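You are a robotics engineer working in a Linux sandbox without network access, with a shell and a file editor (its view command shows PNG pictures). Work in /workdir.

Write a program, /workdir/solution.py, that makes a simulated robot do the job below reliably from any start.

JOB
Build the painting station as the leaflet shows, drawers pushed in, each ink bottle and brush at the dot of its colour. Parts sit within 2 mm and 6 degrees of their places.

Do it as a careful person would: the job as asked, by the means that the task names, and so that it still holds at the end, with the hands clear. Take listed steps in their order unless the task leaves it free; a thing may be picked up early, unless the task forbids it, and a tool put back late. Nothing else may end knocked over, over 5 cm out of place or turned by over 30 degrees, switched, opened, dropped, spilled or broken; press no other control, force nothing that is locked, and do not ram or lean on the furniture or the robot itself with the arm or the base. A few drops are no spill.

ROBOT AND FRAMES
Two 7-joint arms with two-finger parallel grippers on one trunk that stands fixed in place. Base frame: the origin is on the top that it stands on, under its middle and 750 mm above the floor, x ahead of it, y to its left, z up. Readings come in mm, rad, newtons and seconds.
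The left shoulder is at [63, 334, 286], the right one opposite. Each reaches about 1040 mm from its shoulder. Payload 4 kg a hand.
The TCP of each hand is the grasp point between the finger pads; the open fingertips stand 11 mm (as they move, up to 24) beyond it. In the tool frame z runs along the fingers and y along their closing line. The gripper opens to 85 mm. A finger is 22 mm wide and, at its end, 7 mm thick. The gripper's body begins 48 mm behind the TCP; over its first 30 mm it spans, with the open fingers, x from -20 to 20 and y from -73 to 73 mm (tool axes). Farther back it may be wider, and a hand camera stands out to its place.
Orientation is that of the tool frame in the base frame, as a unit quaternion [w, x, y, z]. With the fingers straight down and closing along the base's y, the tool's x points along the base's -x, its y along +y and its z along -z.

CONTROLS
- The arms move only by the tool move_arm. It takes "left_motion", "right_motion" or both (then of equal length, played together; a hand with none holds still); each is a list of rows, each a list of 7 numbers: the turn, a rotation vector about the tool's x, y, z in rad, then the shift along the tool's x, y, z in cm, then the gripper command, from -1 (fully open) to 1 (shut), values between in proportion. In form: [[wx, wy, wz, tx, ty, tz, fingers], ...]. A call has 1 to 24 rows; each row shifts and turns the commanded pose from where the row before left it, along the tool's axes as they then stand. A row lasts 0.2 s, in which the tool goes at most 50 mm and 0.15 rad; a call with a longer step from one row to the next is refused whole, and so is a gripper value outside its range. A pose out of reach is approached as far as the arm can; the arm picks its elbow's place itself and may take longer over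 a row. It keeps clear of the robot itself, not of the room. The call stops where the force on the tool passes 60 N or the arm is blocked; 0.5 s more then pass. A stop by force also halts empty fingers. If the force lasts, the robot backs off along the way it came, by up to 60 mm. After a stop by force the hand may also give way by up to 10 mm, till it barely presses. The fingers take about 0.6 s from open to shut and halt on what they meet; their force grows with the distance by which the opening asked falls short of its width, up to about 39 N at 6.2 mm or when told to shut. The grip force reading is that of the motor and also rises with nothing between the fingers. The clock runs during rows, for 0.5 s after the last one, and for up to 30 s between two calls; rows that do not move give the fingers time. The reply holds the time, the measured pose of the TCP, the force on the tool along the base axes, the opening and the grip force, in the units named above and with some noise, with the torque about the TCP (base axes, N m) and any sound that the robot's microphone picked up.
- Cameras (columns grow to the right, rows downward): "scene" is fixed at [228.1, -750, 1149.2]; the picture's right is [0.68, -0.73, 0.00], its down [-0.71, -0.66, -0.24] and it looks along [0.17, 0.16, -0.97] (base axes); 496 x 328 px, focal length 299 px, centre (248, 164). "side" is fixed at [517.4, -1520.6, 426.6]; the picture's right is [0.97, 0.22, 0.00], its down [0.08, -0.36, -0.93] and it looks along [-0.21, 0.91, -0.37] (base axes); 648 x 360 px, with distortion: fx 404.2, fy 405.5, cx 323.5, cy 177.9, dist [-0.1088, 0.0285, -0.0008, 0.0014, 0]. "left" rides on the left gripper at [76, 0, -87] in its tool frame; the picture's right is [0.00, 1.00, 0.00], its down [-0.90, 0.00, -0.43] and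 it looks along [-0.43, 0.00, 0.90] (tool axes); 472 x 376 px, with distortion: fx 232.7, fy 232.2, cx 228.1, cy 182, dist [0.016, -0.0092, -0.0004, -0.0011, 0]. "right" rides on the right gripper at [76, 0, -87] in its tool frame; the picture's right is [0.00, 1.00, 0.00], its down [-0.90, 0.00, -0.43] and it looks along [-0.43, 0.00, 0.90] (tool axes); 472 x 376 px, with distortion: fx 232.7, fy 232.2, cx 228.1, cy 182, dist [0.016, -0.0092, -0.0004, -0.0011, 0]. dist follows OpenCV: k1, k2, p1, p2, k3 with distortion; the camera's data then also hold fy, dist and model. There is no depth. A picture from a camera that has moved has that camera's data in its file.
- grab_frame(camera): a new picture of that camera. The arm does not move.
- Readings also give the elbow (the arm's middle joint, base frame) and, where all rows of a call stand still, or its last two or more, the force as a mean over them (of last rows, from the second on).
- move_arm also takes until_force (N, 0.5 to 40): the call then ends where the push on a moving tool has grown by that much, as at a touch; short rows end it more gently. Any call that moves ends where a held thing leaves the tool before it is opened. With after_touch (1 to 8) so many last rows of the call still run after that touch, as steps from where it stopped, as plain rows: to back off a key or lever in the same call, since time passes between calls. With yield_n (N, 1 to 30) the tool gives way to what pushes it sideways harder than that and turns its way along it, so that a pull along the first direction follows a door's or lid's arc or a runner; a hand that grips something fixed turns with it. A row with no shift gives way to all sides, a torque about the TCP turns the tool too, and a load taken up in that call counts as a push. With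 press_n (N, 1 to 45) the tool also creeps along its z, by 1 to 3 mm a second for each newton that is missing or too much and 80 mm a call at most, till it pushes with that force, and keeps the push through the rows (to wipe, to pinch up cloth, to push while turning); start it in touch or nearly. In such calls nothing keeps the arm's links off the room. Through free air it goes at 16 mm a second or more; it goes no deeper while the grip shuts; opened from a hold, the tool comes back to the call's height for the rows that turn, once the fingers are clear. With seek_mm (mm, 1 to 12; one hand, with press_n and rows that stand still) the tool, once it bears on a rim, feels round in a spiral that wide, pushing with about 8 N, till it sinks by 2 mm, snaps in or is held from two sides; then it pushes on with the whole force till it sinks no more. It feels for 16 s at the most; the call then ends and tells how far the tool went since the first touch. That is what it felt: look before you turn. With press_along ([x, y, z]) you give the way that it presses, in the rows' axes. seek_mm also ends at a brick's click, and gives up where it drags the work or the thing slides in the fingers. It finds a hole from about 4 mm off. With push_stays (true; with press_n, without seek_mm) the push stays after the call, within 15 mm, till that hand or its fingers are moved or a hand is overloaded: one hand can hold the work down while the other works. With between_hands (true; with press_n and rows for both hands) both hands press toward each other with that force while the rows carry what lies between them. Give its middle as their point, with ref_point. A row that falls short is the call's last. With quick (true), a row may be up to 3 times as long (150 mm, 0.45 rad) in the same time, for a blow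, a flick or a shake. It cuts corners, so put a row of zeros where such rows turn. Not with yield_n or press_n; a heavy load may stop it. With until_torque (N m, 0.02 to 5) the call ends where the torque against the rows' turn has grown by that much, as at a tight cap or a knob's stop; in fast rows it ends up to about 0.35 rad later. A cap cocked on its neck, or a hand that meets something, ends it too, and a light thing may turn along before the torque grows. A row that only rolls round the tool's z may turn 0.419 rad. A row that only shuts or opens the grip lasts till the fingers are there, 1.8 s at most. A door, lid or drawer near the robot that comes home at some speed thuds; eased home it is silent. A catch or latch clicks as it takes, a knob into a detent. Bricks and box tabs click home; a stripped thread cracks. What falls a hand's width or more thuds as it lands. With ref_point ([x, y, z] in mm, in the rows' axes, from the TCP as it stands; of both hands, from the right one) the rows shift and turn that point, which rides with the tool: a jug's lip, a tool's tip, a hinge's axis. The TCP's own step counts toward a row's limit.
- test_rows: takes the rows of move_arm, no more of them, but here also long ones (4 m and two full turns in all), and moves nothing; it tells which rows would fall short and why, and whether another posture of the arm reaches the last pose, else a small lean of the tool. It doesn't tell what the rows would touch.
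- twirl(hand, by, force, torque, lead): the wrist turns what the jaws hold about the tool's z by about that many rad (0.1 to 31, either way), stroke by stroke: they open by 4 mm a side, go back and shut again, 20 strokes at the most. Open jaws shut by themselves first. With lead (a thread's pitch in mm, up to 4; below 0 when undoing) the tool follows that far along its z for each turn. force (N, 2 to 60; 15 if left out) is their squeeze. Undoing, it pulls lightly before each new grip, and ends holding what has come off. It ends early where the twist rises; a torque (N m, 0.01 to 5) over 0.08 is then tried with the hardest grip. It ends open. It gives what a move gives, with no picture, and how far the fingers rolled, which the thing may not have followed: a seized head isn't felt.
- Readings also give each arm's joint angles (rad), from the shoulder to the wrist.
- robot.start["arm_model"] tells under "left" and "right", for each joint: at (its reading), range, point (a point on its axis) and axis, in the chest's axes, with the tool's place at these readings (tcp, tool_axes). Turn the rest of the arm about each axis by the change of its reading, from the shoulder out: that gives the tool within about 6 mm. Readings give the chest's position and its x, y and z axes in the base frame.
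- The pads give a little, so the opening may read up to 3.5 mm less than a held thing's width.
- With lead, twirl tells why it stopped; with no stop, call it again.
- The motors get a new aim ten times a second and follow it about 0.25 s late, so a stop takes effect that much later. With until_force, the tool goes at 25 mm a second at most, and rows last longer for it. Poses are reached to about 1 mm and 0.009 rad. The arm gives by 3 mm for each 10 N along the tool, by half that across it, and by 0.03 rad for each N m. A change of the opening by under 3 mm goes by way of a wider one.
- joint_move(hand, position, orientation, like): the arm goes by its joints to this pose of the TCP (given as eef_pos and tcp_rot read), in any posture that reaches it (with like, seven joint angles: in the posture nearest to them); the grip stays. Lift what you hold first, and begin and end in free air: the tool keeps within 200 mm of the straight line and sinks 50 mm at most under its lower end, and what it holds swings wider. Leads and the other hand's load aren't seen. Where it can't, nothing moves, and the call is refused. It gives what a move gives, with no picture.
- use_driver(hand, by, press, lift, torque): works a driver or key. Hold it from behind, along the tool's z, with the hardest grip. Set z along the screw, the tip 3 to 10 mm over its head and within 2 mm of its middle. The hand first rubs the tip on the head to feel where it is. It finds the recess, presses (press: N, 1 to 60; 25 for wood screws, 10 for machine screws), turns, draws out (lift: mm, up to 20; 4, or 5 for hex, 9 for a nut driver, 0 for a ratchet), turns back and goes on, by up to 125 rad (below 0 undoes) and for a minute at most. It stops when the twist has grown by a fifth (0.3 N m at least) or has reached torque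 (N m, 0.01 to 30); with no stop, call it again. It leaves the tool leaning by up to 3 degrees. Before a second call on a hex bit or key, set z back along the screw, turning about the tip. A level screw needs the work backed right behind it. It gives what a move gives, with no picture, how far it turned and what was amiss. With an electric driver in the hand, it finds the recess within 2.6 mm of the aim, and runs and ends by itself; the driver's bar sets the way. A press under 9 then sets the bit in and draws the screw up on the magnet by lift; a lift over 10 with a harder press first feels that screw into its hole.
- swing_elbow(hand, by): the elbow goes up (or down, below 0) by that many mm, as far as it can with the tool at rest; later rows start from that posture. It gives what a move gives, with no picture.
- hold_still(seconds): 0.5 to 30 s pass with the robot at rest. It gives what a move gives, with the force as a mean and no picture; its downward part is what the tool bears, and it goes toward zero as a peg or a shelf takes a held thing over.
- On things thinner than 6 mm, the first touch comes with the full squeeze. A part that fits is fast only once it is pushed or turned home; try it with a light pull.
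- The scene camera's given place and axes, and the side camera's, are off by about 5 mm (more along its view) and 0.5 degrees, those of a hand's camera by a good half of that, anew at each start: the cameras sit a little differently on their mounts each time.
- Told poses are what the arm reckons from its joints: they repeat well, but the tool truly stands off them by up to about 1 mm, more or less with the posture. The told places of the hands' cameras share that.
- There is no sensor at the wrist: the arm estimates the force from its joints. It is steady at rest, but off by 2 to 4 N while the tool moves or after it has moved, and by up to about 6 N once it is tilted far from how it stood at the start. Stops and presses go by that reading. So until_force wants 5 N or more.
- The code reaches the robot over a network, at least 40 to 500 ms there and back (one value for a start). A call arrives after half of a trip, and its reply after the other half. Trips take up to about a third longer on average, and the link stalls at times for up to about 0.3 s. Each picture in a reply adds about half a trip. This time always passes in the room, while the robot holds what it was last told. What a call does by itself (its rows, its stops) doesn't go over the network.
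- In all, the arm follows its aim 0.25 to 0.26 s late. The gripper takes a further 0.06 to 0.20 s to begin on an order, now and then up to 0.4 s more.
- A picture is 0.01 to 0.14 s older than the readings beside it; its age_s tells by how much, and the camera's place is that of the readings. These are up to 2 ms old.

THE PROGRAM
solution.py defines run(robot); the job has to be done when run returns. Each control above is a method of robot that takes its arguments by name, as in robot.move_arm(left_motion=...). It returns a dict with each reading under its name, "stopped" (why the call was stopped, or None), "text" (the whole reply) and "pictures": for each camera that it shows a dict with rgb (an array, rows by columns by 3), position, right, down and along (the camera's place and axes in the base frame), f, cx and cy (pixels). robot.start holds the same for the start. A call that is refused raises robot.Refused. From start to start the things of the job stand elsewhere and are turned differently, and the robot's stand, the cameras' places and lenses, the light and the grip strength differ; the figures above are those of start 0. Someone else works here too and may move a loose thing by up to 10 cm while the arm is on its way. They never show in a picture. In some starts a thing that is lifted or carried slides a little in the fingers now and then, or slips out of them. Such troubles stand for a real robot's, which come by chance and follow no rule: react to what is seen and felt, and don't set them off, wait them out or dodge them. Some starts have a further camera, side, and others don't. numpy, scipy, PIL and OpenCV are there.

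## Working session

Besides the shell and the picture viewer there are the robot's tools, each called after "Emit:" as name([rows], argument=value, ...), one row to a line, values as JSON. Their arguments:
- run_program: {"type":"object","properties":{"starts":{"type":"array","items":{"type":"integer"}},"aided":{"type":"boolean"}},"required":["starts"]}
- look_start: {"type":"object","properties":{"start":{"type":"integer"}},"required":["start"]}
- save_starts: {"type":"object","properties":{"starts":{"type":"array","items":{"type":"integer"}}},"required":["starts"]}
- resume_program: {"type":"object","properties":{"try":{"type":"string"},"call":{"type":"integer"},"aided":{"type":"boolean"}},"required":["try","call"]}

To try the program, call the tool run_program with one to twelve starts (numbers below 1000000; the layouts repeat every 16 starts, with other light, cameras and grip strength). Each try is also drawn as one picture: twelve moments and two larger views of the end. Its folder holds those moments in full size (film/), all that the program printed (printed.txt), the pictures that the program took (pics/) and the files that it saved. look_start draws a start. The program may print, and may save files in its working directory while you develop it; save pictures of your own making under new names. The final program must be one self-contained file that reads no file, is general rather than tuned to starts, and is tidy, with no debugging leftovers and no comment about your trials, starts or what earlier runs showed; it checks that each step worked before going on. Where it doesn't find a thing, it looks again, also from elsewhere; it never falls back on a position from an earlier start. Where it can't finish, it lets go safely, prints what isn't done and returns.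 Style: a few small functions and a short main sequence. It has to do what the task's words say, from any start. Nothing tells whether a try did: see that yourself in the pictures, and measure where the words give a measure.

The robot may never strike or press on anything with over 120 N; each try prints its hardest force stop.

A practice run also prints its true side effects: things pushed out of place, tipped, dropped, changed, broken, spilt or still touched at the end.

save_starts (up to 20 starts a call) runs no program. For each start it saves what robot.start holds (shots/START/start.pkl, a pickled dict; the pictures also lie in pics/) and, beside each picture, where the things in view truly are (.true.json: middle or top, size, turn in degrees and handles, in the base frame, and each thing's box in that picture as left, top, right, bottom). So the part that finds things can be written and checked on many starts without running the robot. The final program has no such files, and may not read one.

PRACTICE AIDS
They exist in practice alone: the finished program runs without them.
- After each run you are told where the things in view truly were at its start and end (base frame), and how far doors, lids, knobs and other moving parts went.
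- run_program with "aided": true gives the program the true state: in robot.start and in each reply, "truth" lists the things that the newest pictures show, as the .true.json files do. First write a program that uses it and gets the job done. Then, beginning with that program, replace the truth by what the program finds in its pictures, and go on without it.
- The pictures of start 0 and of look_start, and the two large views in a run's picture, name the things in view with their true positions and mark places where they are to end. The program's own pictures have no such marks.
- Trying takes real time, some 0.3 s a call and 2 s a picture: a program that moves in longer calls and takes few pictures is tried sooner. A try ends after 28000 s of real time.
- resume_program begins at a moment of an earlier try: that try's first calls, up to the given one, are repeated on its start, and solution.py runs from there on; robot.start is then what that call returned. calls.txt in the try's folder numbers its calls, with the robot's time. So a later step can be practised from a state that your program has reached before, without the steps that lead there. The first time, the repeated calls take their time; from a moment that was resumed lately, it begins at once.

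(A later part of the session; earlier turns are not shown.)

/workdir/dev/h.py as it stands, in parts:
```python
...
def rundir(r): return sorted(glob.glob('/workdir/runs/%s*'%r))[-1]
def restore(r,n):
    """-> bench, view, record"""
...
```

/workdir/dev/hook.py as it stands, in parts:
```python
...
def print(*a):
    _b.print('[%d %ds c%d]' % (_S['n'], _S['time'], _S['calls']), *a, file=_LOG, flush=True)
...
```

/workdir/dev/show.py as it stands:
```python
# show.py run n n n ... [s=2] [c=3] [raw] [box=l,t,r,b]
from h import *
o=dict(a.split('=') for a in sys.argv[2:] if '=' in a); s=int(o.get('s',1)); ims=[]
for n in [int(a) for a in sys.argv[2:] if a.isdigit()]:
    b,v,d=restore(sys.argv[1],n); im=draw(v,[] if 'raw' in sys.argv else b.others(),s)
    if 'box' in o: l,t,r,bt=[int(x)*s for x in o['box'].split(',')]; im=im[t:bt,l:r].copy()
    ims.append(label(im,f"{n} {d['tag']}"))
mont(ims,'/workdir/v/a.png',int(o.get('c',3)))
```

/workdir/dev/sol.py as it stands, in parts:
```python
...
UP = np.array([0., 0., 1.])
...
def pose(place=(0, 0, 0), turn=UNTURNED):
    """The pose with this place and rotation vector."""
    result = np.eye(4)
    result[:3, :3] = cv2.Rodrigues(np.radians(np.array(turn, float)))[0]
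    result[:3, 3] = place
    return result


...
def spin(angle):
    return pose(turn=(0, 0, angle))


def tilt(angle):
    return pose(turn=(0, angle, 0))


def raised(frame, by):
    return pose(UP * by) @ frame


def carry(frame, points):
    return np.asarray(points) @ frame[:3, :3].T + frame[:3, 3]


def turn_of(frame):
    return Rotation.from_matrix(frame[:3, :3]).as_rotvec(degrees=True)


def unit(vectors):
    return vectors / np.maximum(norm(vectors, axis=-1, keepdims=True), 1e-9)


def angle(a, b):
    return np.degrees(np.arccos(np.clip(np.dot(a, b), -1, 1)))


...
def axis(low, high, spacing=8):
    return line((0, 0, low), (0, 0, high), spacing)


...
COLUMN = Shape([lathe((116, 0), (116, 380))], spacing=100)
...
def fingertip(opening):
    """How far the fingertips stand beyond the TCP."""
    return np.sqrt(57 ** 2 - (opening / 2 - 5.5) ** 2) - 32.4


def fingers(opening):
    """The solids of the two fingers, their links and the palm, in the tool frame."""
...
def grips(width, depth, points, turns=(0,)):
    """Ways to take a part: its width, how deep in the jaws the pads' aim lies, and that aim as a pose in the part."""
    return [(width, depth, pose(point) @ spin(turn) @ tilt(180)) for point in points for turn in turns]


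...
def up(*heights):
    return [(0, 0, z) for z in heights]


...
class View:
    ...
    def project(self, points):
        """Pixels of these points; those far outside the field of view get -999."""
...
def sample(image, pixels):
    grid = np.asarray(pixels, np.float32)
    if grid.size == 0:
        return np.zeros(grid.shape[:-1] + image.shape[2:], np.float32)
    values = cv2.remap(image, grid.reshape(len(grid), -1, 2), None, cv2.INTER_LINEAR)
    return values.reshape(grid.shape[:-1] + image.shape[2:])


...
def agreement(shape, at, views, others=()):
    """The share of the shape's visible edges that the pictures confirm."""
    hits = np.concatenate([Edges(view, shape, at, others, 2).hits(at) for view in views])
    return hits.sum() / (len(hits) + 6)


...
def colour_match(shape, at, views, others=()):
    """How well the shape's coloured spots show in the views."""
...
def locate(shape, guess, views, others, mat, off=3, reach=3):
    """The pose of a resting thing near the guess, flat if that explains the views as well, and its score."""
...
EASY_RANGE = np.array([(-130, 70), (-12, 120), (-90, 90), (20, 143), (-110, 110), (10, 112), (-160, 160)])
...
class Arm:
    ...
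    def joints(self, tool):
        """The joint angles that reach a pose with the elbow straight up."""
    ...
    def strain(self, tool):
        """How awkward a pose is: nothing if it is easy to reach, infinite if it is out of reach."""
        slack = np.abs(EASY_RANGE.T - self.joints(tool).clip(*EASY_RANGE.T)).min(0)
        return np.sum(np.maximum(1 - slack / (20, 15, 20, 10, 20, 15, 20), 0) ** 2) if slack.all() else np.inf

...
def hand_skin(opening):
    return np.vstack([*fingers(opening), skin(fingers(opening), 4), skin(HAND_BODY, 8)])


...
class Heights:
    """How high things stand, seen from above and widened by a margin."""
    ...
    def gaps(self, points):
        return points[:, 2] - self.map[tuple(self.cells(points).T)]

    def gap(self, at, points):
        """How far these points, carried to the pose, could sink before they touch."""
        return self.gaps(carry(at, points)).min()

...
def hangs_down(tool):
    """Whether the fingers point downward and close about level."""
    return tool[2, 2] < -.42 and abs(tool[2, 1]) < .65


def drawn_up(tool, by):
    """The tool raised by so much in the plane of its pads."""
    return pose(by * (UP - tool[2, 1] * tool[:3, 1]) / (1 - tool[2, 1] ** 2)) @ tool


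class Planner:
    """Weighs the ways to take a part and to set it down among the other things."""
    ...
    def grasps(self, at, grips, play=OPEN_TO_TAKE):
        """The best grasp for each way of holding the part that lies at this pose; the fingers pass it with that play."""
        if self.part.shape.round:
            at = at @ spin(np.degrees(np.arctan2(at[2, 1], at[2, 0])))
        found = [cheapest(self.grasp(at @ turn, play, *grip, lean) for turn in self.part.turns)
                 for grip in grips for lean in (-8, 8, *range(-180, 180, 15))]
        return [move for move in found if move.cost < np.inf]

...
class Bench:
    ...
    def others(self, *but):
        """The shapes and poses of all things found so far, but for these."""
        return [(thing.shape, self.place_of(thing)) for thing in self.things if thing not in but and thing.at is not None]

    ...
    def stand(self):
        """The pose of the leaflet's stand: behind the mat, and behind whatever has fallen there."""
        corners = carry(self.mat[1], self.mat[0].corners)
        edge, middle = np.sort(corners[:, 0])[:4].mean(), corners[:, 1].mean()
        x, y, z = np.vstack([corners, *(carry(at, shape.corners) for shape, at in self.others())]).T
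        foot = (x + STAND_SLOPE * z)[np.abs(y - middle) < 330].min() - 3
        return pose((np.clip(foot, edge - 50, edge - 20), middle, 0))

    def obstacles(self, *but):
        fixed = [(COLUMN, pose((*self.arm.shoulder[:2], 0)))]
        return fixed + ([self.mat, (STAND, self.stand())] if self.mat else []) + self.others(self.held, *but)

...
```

View /workdir/v/a.png

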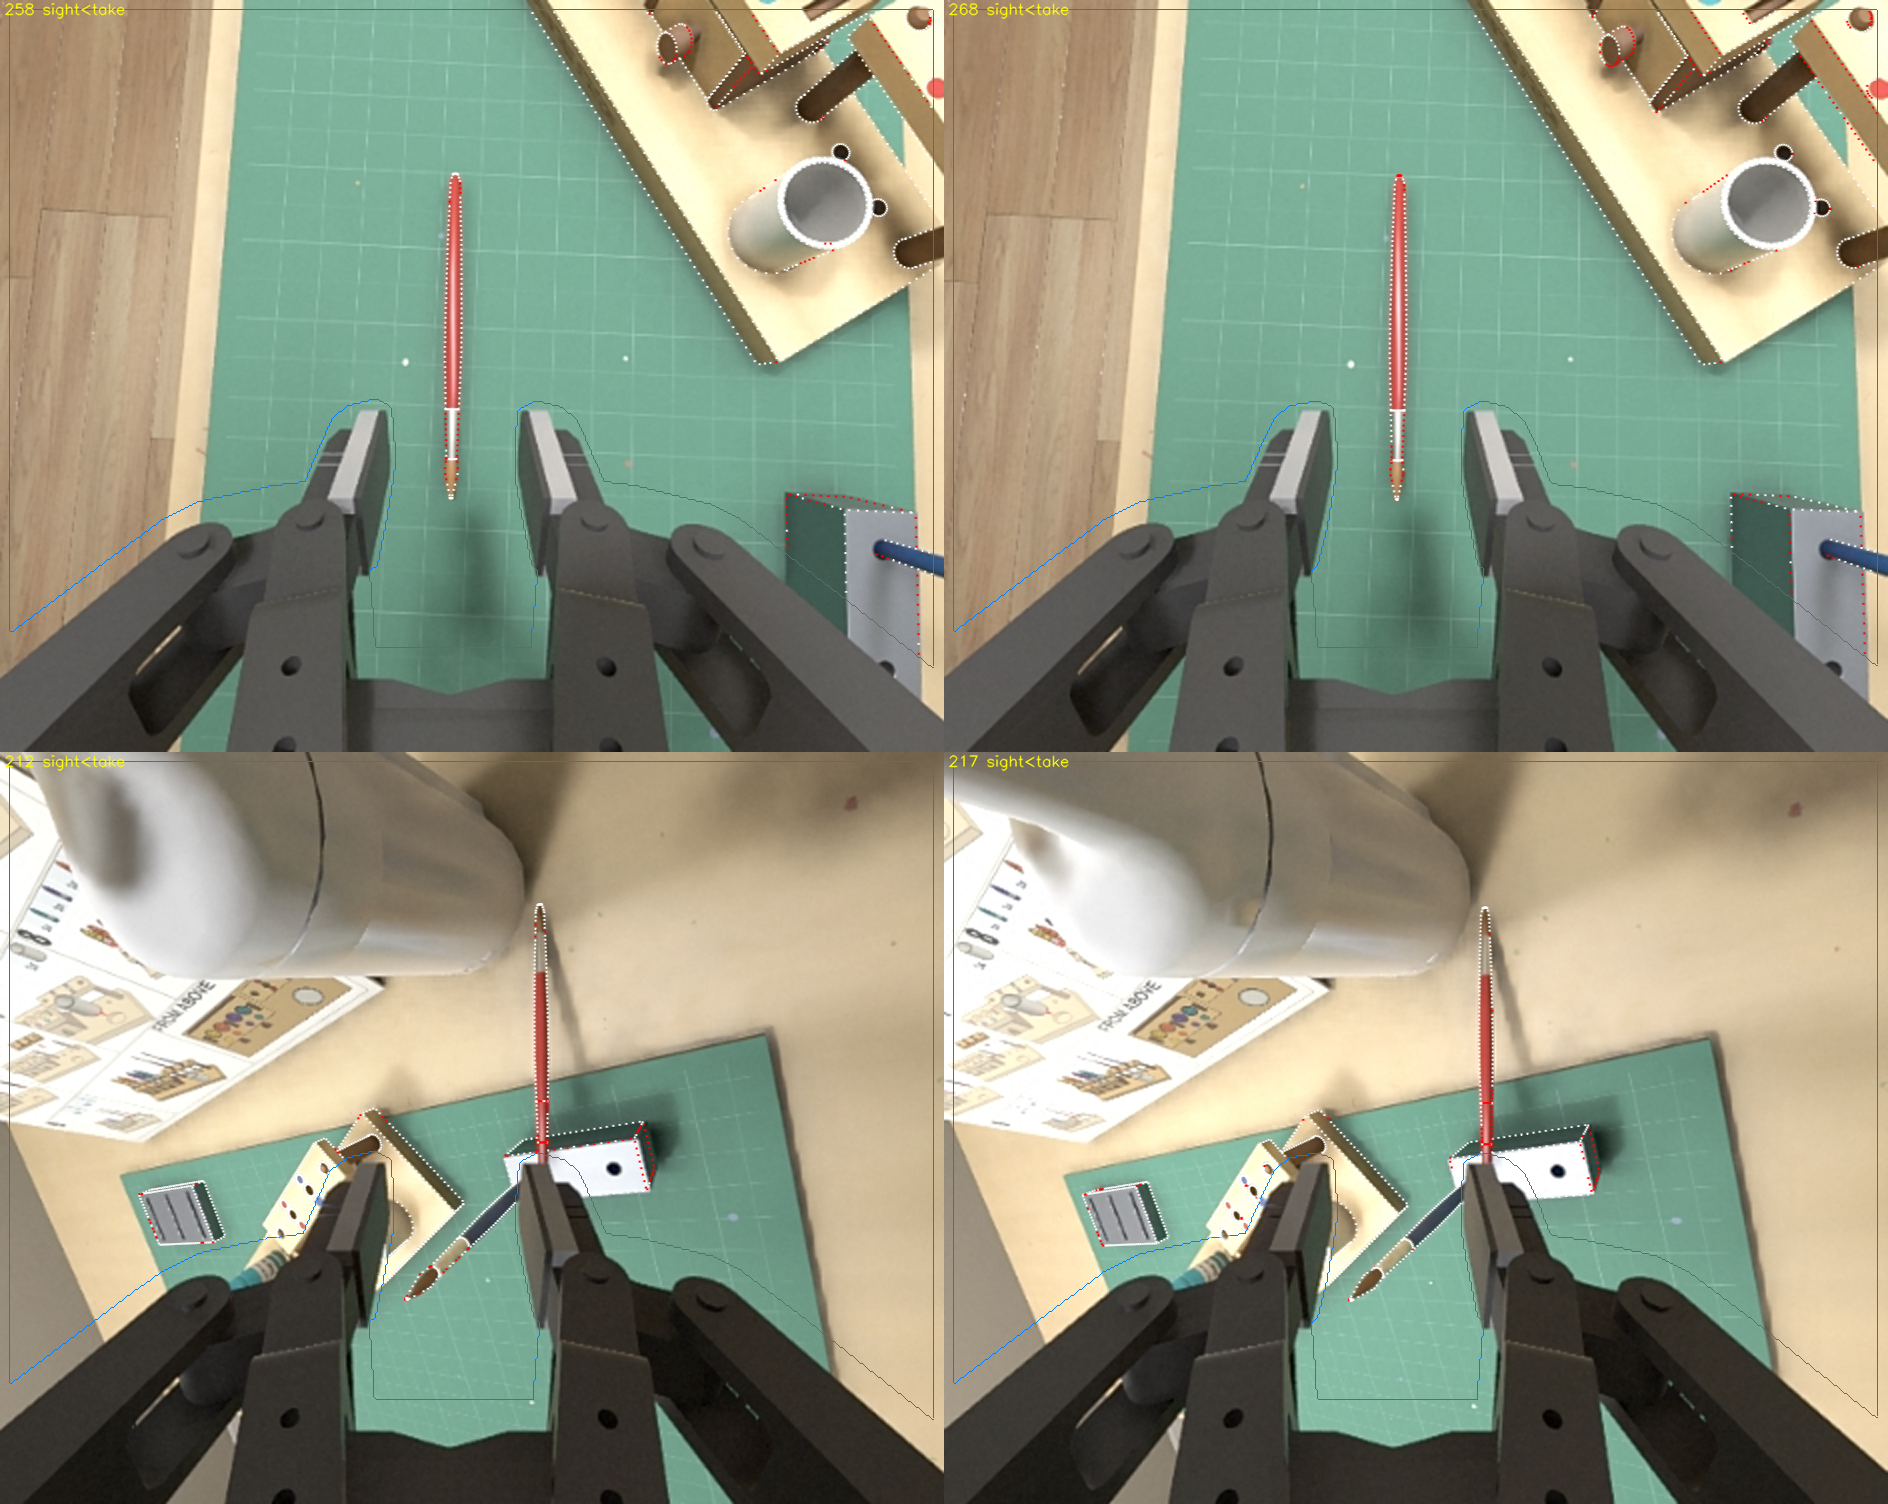

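```bash
cd /workdir/dev; cat > t50.py <<'E'
from h import *
for r,n,k in (('022_start76',258,14),('022_start76',268,14),('022_start76',212,14)):
    b,v,d=restore(r,n); p=b.parts[k]; O=b.others(p)
    at,val=locate(p.shape,p.at,[v],O,b.mat,4,6)
    print(n,val,agreement(p.shape,at,[v],O),colour_match(p.shape,at,[v],O),angle(at[:3,2],p.at[:3,2]))
    px=sample(v.image,v.project(carry(at,axis(2,162))))
    l=np.log((px+1e-3)/v.camera.mat); print(np.c_[axis(2,162)[:,2],l[:,0]-l[:,1],l[:,2]-l[:,1],l[:,1]].T)
E
python t50.py
cat > t51.py <<'E'
from h import *
import collections
for a in sys.argv[1:]:
    r,n,k=a.split(':'); b,_,d=restore(r,int(n)); p=b.parts[int(k)]; at=p.at
    O=b.obstacles(p); pl=Planner(b.arm,p,O); print(a,carry(at,[[0,0,0],p.shape.middle*(1,1,2)]).round().tolist(),'stand',b.stand()[:2,3].round(),'block',b.things[2].at[:3,3].round(),'base',b.base.at[:3,3].round(),turn_of(b.base.at).round())
    singles=[(n,Heights([o],2)) for n,o in zip(['column','mat','stand']+[t.name for t in b.things if t.at is not None and t is not p],O)]
    if p.shape.round: at=at@spin(np.degrees(np.arctan2(at[2,1],at[2,0])))
    for width,depth,aim in p.grips+p.spare_grips:
        why=collections.Counter()
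        for turn in p.turns:
          for lean in (-8,8,*range(-180,180,15)):
            tool=at@turn@aim@tilt(lean)@pose(UP*(depth-fingertip(width)))
            if not hangs_down(tool): continue
            pads=np.vstack(fingers(width)[0:3:2]); tool=drawn_up(tool,max(0,1.8-pl.tight.gap(tool,pads)))
            above=drawn_up(tool,5000)[:3,3]; bite=(((at@turn@aim)[:3,3]-carry(tool,pads))@unit(above-tool[:3,3])).max()
            if bite<.3: why['bite%.0f'%np.clip(bite,-3,1)]+=1
            elif b.arm.strain(tool)+b.arm.strain(raised(tool,100))==np.inf:
                j=[b.arm.joints(t) for t in (tool,raised(tool,100))]
                why['reach'+''.join(str(i+1) for i in range(7) if any(not EASY_RANGE[i,0]<x[i]<EASY_RANGE[i,1] for x in j))+('' if b.arm.strain(tool)==np.inf else 'up')]+=1
            else: why[' '.join(n for n,h in singles if min(h.gap(tool,hand_skin(w)) for w in (width,width+3.5))<.5) or 'OK']+=1
        print('   ',width,aim[:3,3],dict(why))
E
python t51.py 022_start76:329:15 022_start75:190:15 022_start71:232:15; grep -n "brush" ../runs/022_start71/log.txt | sed -n 1,14p | cut -c1-150;  grep -n "brush" ../runs/022_start75/log.txt | sed -n 1,14p | cut -c1-150
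```

```text
258 0.4563794492856282 0.8020968681614747 0.25518638 0.3016488681861077
[[  6.    14.    22.    30.    38.    46.    54.    62.    70.    78.    86.    94.   102.   110.   118.   126.   134.   142.   150.   158.  ]
 [  3.58   3.52   3.31   3.06   2.8    2.36   2.05   1.98   1.78   1.75   1.83   2.06   2.24   2.62   2.43   1.02   1.04   1.08   1.79   1.67]
 [  0.09   0.22   0.21   0.27   0.33   0.34   0.38   0.4    0.39   0.39   0.4    0.36   0.36   0.37   0.33   0.41   0.31   0.27  -0.55  -0.57]
 [ -1.66  -1.57  -1.29  -0.99  -0.66  -0.22   0.09   0.21   0.44   0.5    0.43   0.15  -0.09  -0.52  -0.67   1.24   1.1    0.94  -0.17  -0.47]]
268 0.46033153883237005 0.8018372665064871 0.25927678 0.2890950355502254
[[  6.    14.    22.    30.    38.    46.    54.    62.    70.    78.    86.    94.   102.   110.   118.   126.   134.   142.   150.   158.  ]
 [  3.68   3.48   3.33   2.97   2.48   2.13   1.7    1.51   1.5    1.68   1.89   2.12   2.43   2.75   2.44   1.02   1.04   1.09   1.8    1.62]
 [  0.11   0.1    0.2    0.28   0.33   0.37   0.4    0.41   0.41   0.4    0.41   0.41   0.39   0.38   0.29   0.42   0.33   0.29  -0.53  -0.51]
 [ -1.77  -1.52  -1.32  -0.87  -0.25   0.14   0.57   0.76   0.77   0.54   0.27   0.    -0.36  -0.72  -0.71   1.24   1.11   0.95  -0.22  -0.6 ]]
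212 0.8464411774761152 0.8464411774761152 0.952381 9.999911170587946
[[  6.    14.    22.    30.    38.    46.    54.    62.    70.    78.    86.    94.   102.   110.   118.   126.   134.   142.   150.   158.  ]
 [  1.92   1.56   1.24   1.2    3.36   3.81   3.78   3.73   3.67   3.66   3.62   3.55   3.43   3.29   2.96   2.55   2.3    2.26   1.83   1.24]
 [ -0.76  -0.25   0.05   0.09  -0.04   0.08   0.09   0.18   0.21   0.14   0.16   0.18   0.22   0.24   0.29   0.37   0.32   0.37   0.21   0.11]
 [ -2.03  -1.16  -0.41  -0.18  -2.49  -2.76  -2.6   -2.47  -2.42  -2.37  -2.31  -2.24  -2.1   -1.94  -1.5   -0.93  -0.66  -0.81  -1.77  -2.02]]
022_start76:329:15 [[228.0, -390.0, 20.0], [113.0, -502.0, 1.0]] stand [ 138. -543.] block [ 238. -288.   10.] base [ 291. -523.    9.] [  0.   0. 123.]
    8 [ 0.  0. 94.] {'bite-1': 4, 'bite-3': 32, 'reach4': 7, 'reach456': 2, 'reach45': 10, 'column mat stand base rack block upright upright upright deck rail water pot yellow bottle orange bottle purple bottle teal bottle red brush drawer drawer post post': 1, 'bite-2': 2, 'reach457': 2, 'reach145': 3, 'reach1457': 1, 'base rail teal bottle red brush post': 3, 'base rail red brush post': 3, 'base red brush': 1, 'stand base red brush': 2, 'rail red brush': 2, 'base': 1, 'reach47': 1, 'reach7up': 1, 'stand base': 2}
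    8 [ 0.  0. 55.] {'bite-3': 80}
    6.5 [ 0.  0. 25.] {'bite-3': 74, 'bite-2': 2, 'bite0': 2, 'mat base rail': 1, 'base rail': 1}
    6.5 [  0.   0. 125.] {'bite-3': 80}
    8 [ 0.  0. 75.] {'bite-3': 80}
022_start75:190:15 [[180.0, -418.0, 12.0], [91.0, -282.0, 11.0]] stand [  94. -598.] block [ 184. -342.   10.] base [ 271. -598.    9.] [-0.  0. 89.]
    8 [ 0.  0. 94.] {'bite-3': 90}
    8 [ 0.  0. 55.] {'bite-3': 86, 'reach7': 1, 'bite-2': 2, 'column mat stand base rack block upright upright upright deck rail water pot yellow bottle orange bottle purple bottle teal bottle red brush drawer drawer post post': 1}
    6.5 [ 0.  0. 25.] {'bite-3': 84, 'reach7': 1, 'bite-2': 4, 'column mat stand base rack block upright upright upright deck rail water pot yellow bottle orange bottle purple bottle teal bottle red brush drawer drawer post post': 1}
    6.5 [  0.   0. 125.] {'bite-3': 90}
    8 [ 0.  0. 75.] {'bite-3': 78, 'reach245': 2, 'reach467': 1, 'bite-2': 8, 'reach46': 1}
022_start71:232:15 [[185.0, -369.0, 12.0], [185.0, -369.0, 174.0]] stand [ 118. -600.] block [ 185. -346.    9.] base [ 199. -627.    9.] [  0.  -0. -94.]
    8 [ 0.  0. 94.] {'reach247': 14, 'reach47': 20, 'reach14': 12, 'reach1456': 1, 'reach124': 4, 'reach7': 38, 'reach24': 94, 'reach4': 26, 'OK': 34, 'deck': 1, 'deck yellow bottle': 1, 'yellow bottle': 1, 'reach147': 12, 'reach1247': 2, 'reach1467': 1, 'reach14567': 1, 'column': 1, 'reach146': 1}
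    8 [ 0.  0. 55.] {'reach24567': 6, 'reach47': 33, 'reach146': 1, 'reach1457': 5, 'reach1246': 1, 'reach2457': 4, 'reach2467': 3, 'reach7': 37, 'reach2456': 2, 'reach14': 9, 'reach145': 3, 'reach245': 12, 'reach246': 31, 'reach4': 49, 'reach24': 12, 'column stand': 1, 'stand': 1, 'OK': 29, 'upright deck yellow bottle orange bottle drawer': 2, 'deck': 1, 'reach247': 4, 'deck yellow bottle': 2, 'reach147': 9, 'reach1245': 4, 'reach12467': 1, 'reach1467': 1, 'column': 1}
    6.5 [ 0.  0. 25.] {'bite-3': 264}
    6.5 [  0.   0. 125.] {'reach247': 10, 'reach14': 10, 'reach124': 10, 'reach7': 48, 'reach24': 106, 'reach4': 8, 'OK': 48, 'column stand': 1, 'reach47': 4, 'yellow bottle': 1, 'reach2up': 2, 'reach147': 10, 'reach1247': 6}
    8 [ 0.  0. 75.] {'reach247': 8, 'reach47': 24, 'reach14': 12, 'reach1457': 3, 'reach124': 5, 'reach2467': 1, 'reach7': 39, 'reach24': 78, 'reach1245': 2, 'reach4': 36, 'column stand': 1, 'stand': 1, 'OK': 33, 'upright deck yellow bottle drawer': 2, 'yellow bottle': 1, 'reach147': 12, 'deck yellow bottle': 1, 'reach246': 3, 'reach1247': 1, 'reach145': 1}
258:[222 1726s c617] red brush
259:[223 1733s c619]    plan red brush [ 184.9 -321.    11.4] score 0.92 cost 3.1 tilt 30/30
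261:[224 1750s c626]    DROP: red brush f 0.25 [ 241. -362.  171.]
262:[224 1750s c626] red brush: dropped
264:[224 1754s c629] red brush: the arm was stopped (stopped in row 1 (right hand): the held thing left the tool; the commanded pose is now the measur
265:[224 1758s c631]    search: red brush
267:[228 1775s c639]    search: red brush
269:[232 1821s c647]    search: red brush
271:[236 1851s c655] red brush: no grip reaches it
272:[237 1879s c659]    plan blue brush [ 185.2 -369.4   11.9] score 0.90 cost 3.1 tilt 30/30
279:[241 1933s c676]    plan red brush [ 224.9 -369.1   13. ] score 0.88 cost 21.9 tilt 45/45
285:[245 1990s c689]    plan red brush [ 367.7 -366.6   12.3] score 0.74 cost 9.8 tilt 30/60
298:[251 2031s c705] blue brush
300:[252 2061s c710]    plan blue brush [ 310.2 -722.6   12.7] score 0.80 cost 8.2 tilt 45/45
276:[173 1459s c512] red brush
277:[174 1465s c514]    plan red brush [ 183.2 -317.8   11.2] score 0.90 cost 3.1 tilt 30/30
290:[180 1495s c530] blue brush
291:[181 1500s c532]    plan blue brush [ 182.9 -365.7   10.9] score 0.90 cost 4.1 tilt 30/30
293:[182 1516s c539]    DROP: blue brush f 0.32 [ 202. -400.  186.]
294:[182 1516s c539] blue brush: dropped
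295:[182 1519s c541]    search: blue brush
297:[186 1536s c549]    search: blue brush
299:[190 1580s c557]    search: blue brush
301:[194 1594s c565] blue brush: no grip reaches it
302:[194 1598s c567]    search: blue brush
304:[198 1612s c575]    search: blue brush
306:[202 1626s c583] blue brush: no grip reaches it
307:[202 1630s c585]    search: blue brush
```

```bash
cd /workdir/dev; python show.py 022_start76 329 330 331 332 s=2 c=2; cp ../v/a.png ../v/b.png;  python show.py 022_start75 190 191 192 193 s=2 c=2
```

```text
(no output)
```

View /workdir/v/b.png

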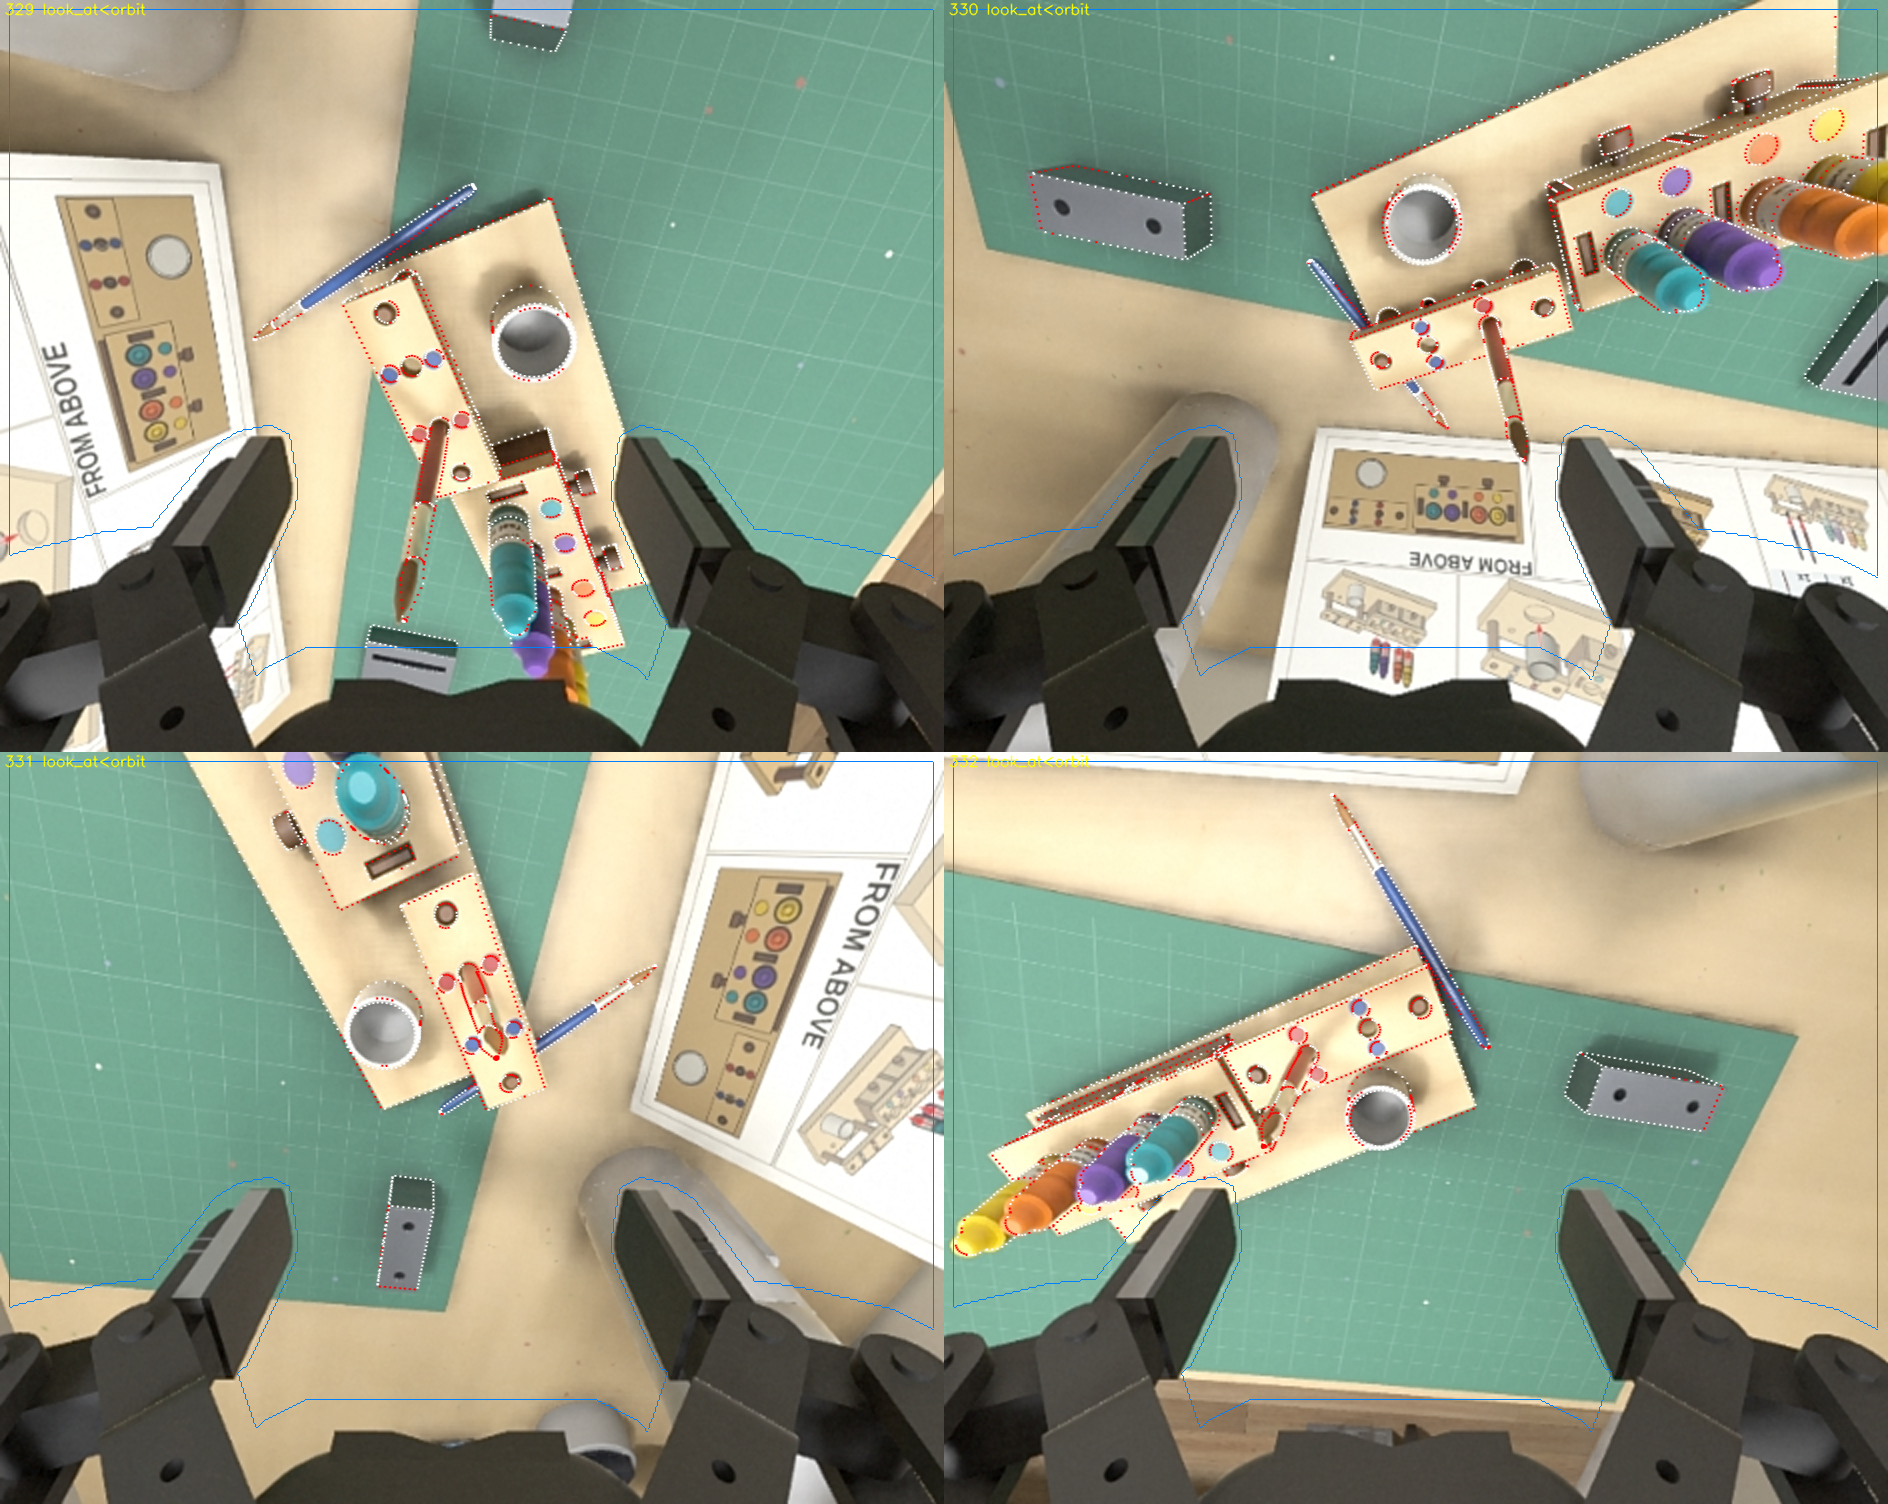

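View /workdir/v/a.png

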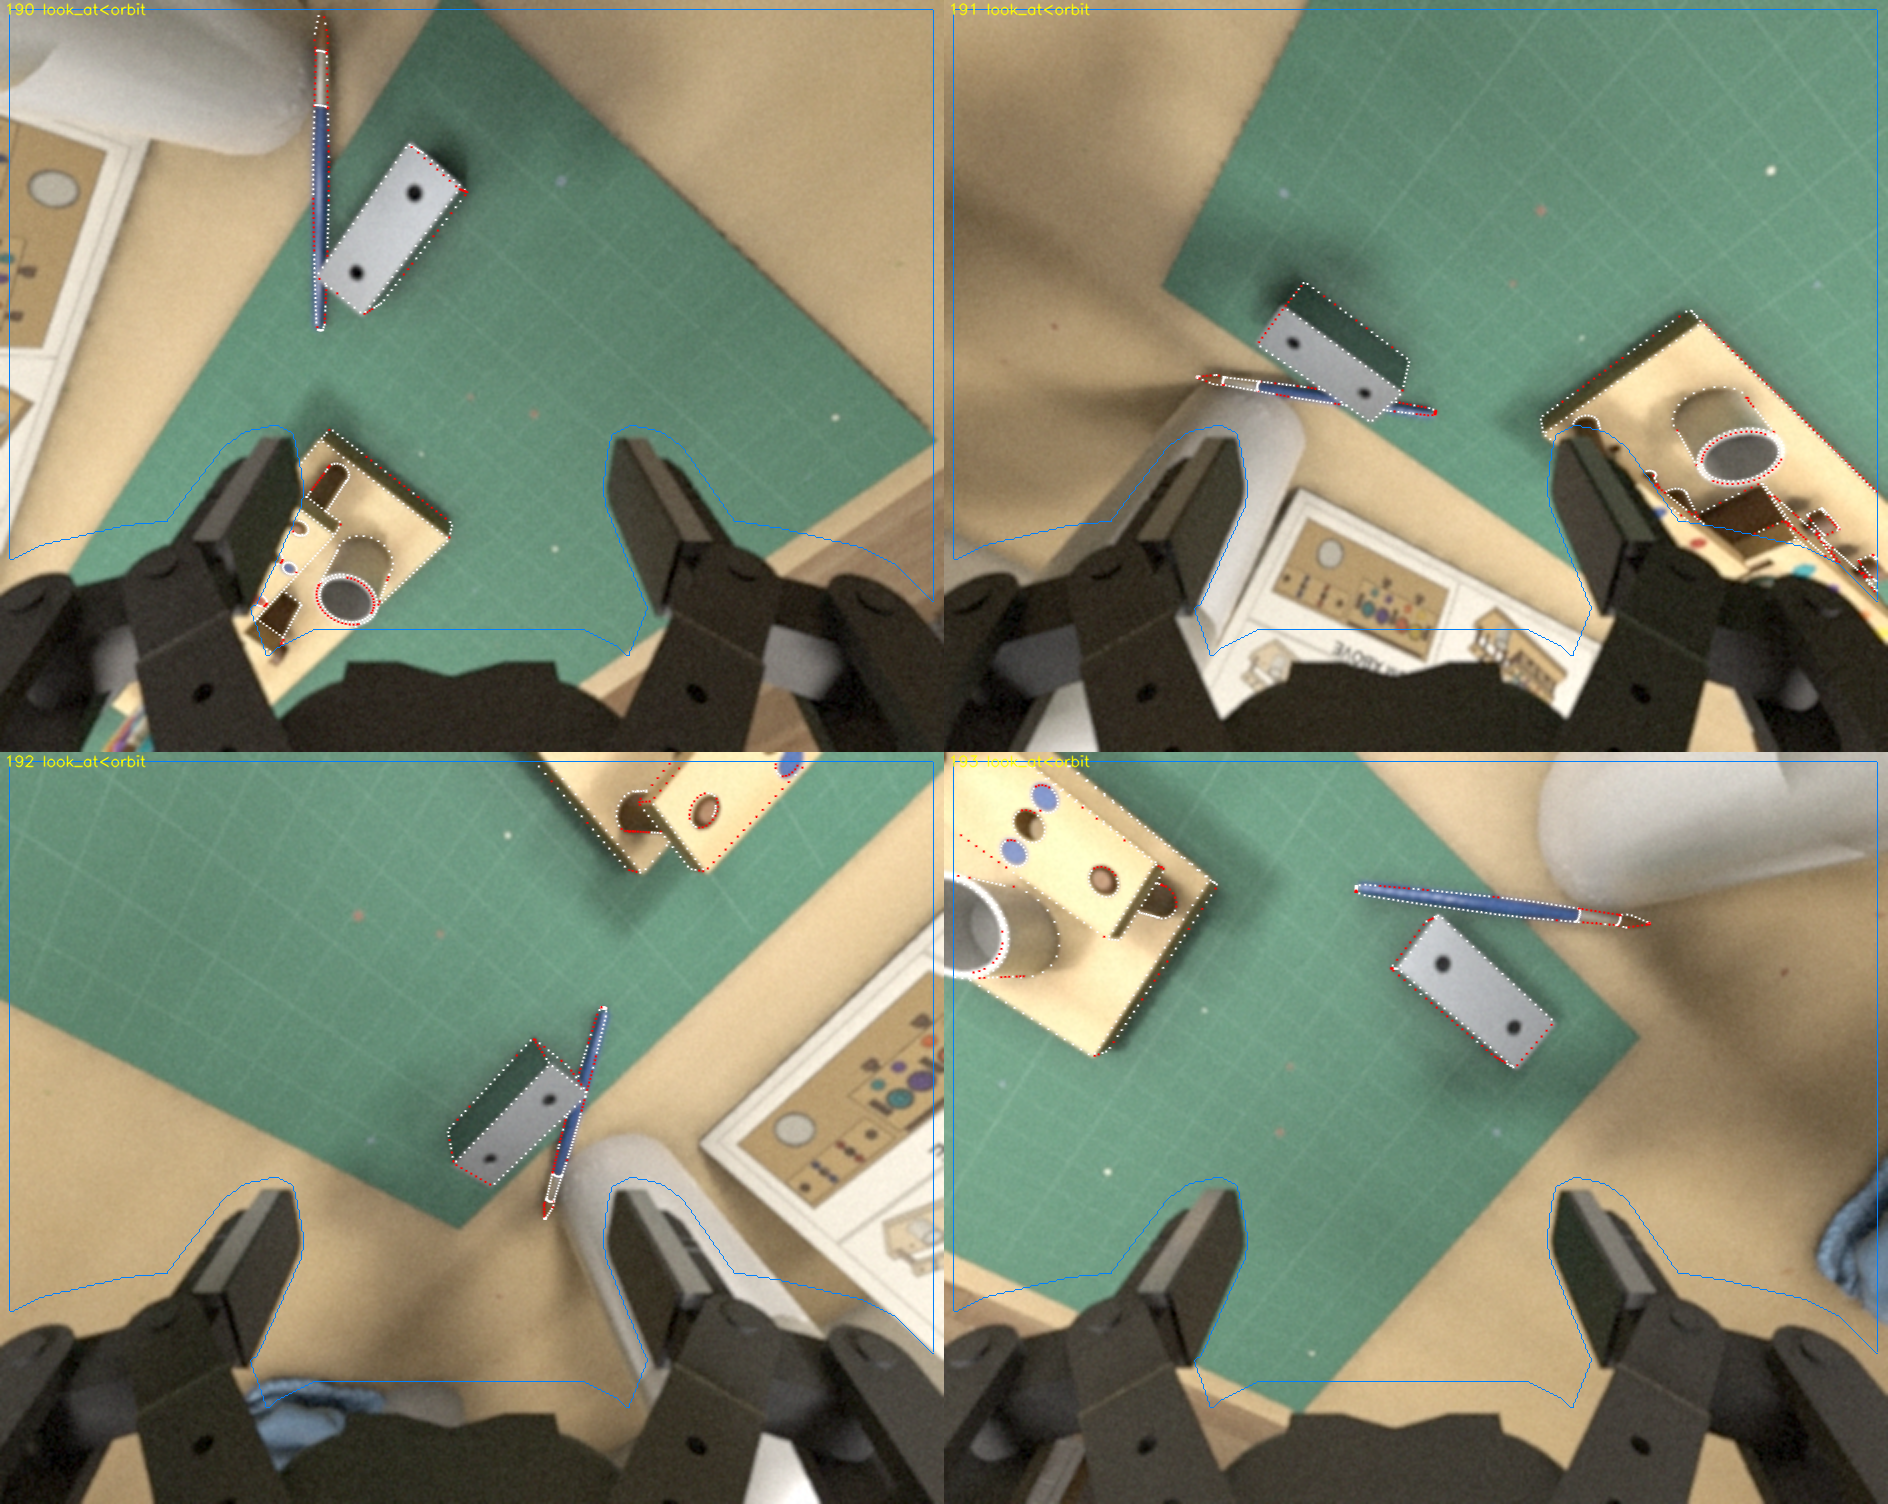

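```bash
cd /workdir/dev; cat > t52.py <<'E'
from h import *
rng=np.random.default_rng(0)
SETS={'old':grips(8,12,up(94,55))+grips(6.5,4,up(25,125))+grips(8,4,up(75)),'ends':grips(5,4,up(7))+grips(5.5,4,up(138)),'mid':grips(7,4,up(40,110))}
tot=collections.Counter(); bad=[]
for r,n in (('022_start76',329),('022_start75',190),('022_start71',252),('022_start72',None),('022_start73',None),('022_start79',None)):
    n=n or len(glob.glob(rundir(r)+'/v*.pkl'))-1
    b,_,d=restore(r,n); p=b.parts[15]; p.fitted=False; b.held=None; p.at=None; O0=b.others(p); fixed=[(COLUMN,pose((*b.arm.shoulder[:2],0)))]+O0
    H=Heights([(s,a) for s,a in fixed],0); a0=b.things[2].at[:3,3]; a1=(b.base.at@p.goal)[:3,3]; k=0; edge=np.sort(carry(b.mat[1],b.mat[0].corners)[:,0])[:4].mean()
    while k<25:
        f=a0+(a1-a0)*rng.random()+rng.normal(size=3)*25; yaw=rng.uniform(0,360)
        at=pose((f[0],f[1],13))@spin(yaw)@tilt(90); pts=carry(at,axis(0,162,3))
        if (H.gaps(pts)<0).any() or (pts[:,0]<edge-45).any(): continue
        k+=1; p.at=at; pl=Planner(b.arm,p,b.obstacles(p))
        ok={s:any(pl.grasps(at,g,pl_) for pl_ in (14,3.5)) for s,g in SETS.items()}
        tot['n']+=1; tot['old']+=ok['old']; tot['+ends']+=ok['old'] or ok['ends']; tot['+mid']+=ok['old'] or ok['mid']; tot['all']+=any(ok.values())
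        if not any(ok.values()): print(r,pts[[0,-1],:2].round().tolist(),flush=True)
    print(r,dict(tot),flush=True)
E
time python t52.py
```

```text
022_start76 [[200.0, -315.0], [152.0, -163.0]]
022_start76 [[193.0, -359.0], [177.0, -201.0]]
022_start76 [[168.0, -455.0], [171.0, -614.0]]
022_start76 [[213.0, -363.0], [183.0, -207.0]]
022_start76 [[201.0, -402.0], [186.0, -243.0]]
022_start76 {'n': 25, 'old': 20, '+ends': 20, '+mid': 20, 'all': 20}
022_start75 [[191.0, -516.0], [200.0, -675.0]]
022_start75 [[208.0, -465.0], [221.0, -306.0]]
022_start75 {'n': 50, 'old': 42, '+ends': 43, '+mid': 43, 'all': 43}
022_start71 [[199.0, -439.0], [114.0, -305.0]]
022_start71 {'n': 75, 'old': 66, '+ends': 67, '+mid': 67, 'all': 67}
022_start72 [[155.0, -422.0], [133.0, -265.0]]
022_start72 {'n': 100, 'old': 90, '+ends': 91, '+mid': 91, 'all': 91}
022_start73 [[243.0, -388.0], [197.0, -236.0]]
022_start73 [[182.0, -375.0], [106.0, -515.0]]
022_start73 {'n': 125, 'old': 111, '+ends': 113, '+mid': 113, 'all': 114}
022_start79 [[283.0, -413.0], [159.0, -511.0]]
022_start79 {'n': 150, 'old': 134, '+ends': 136, '+mid': 137, 'all': 138}
real	1m43.656s
user	3m1.398s
sys	0m5.122s
```

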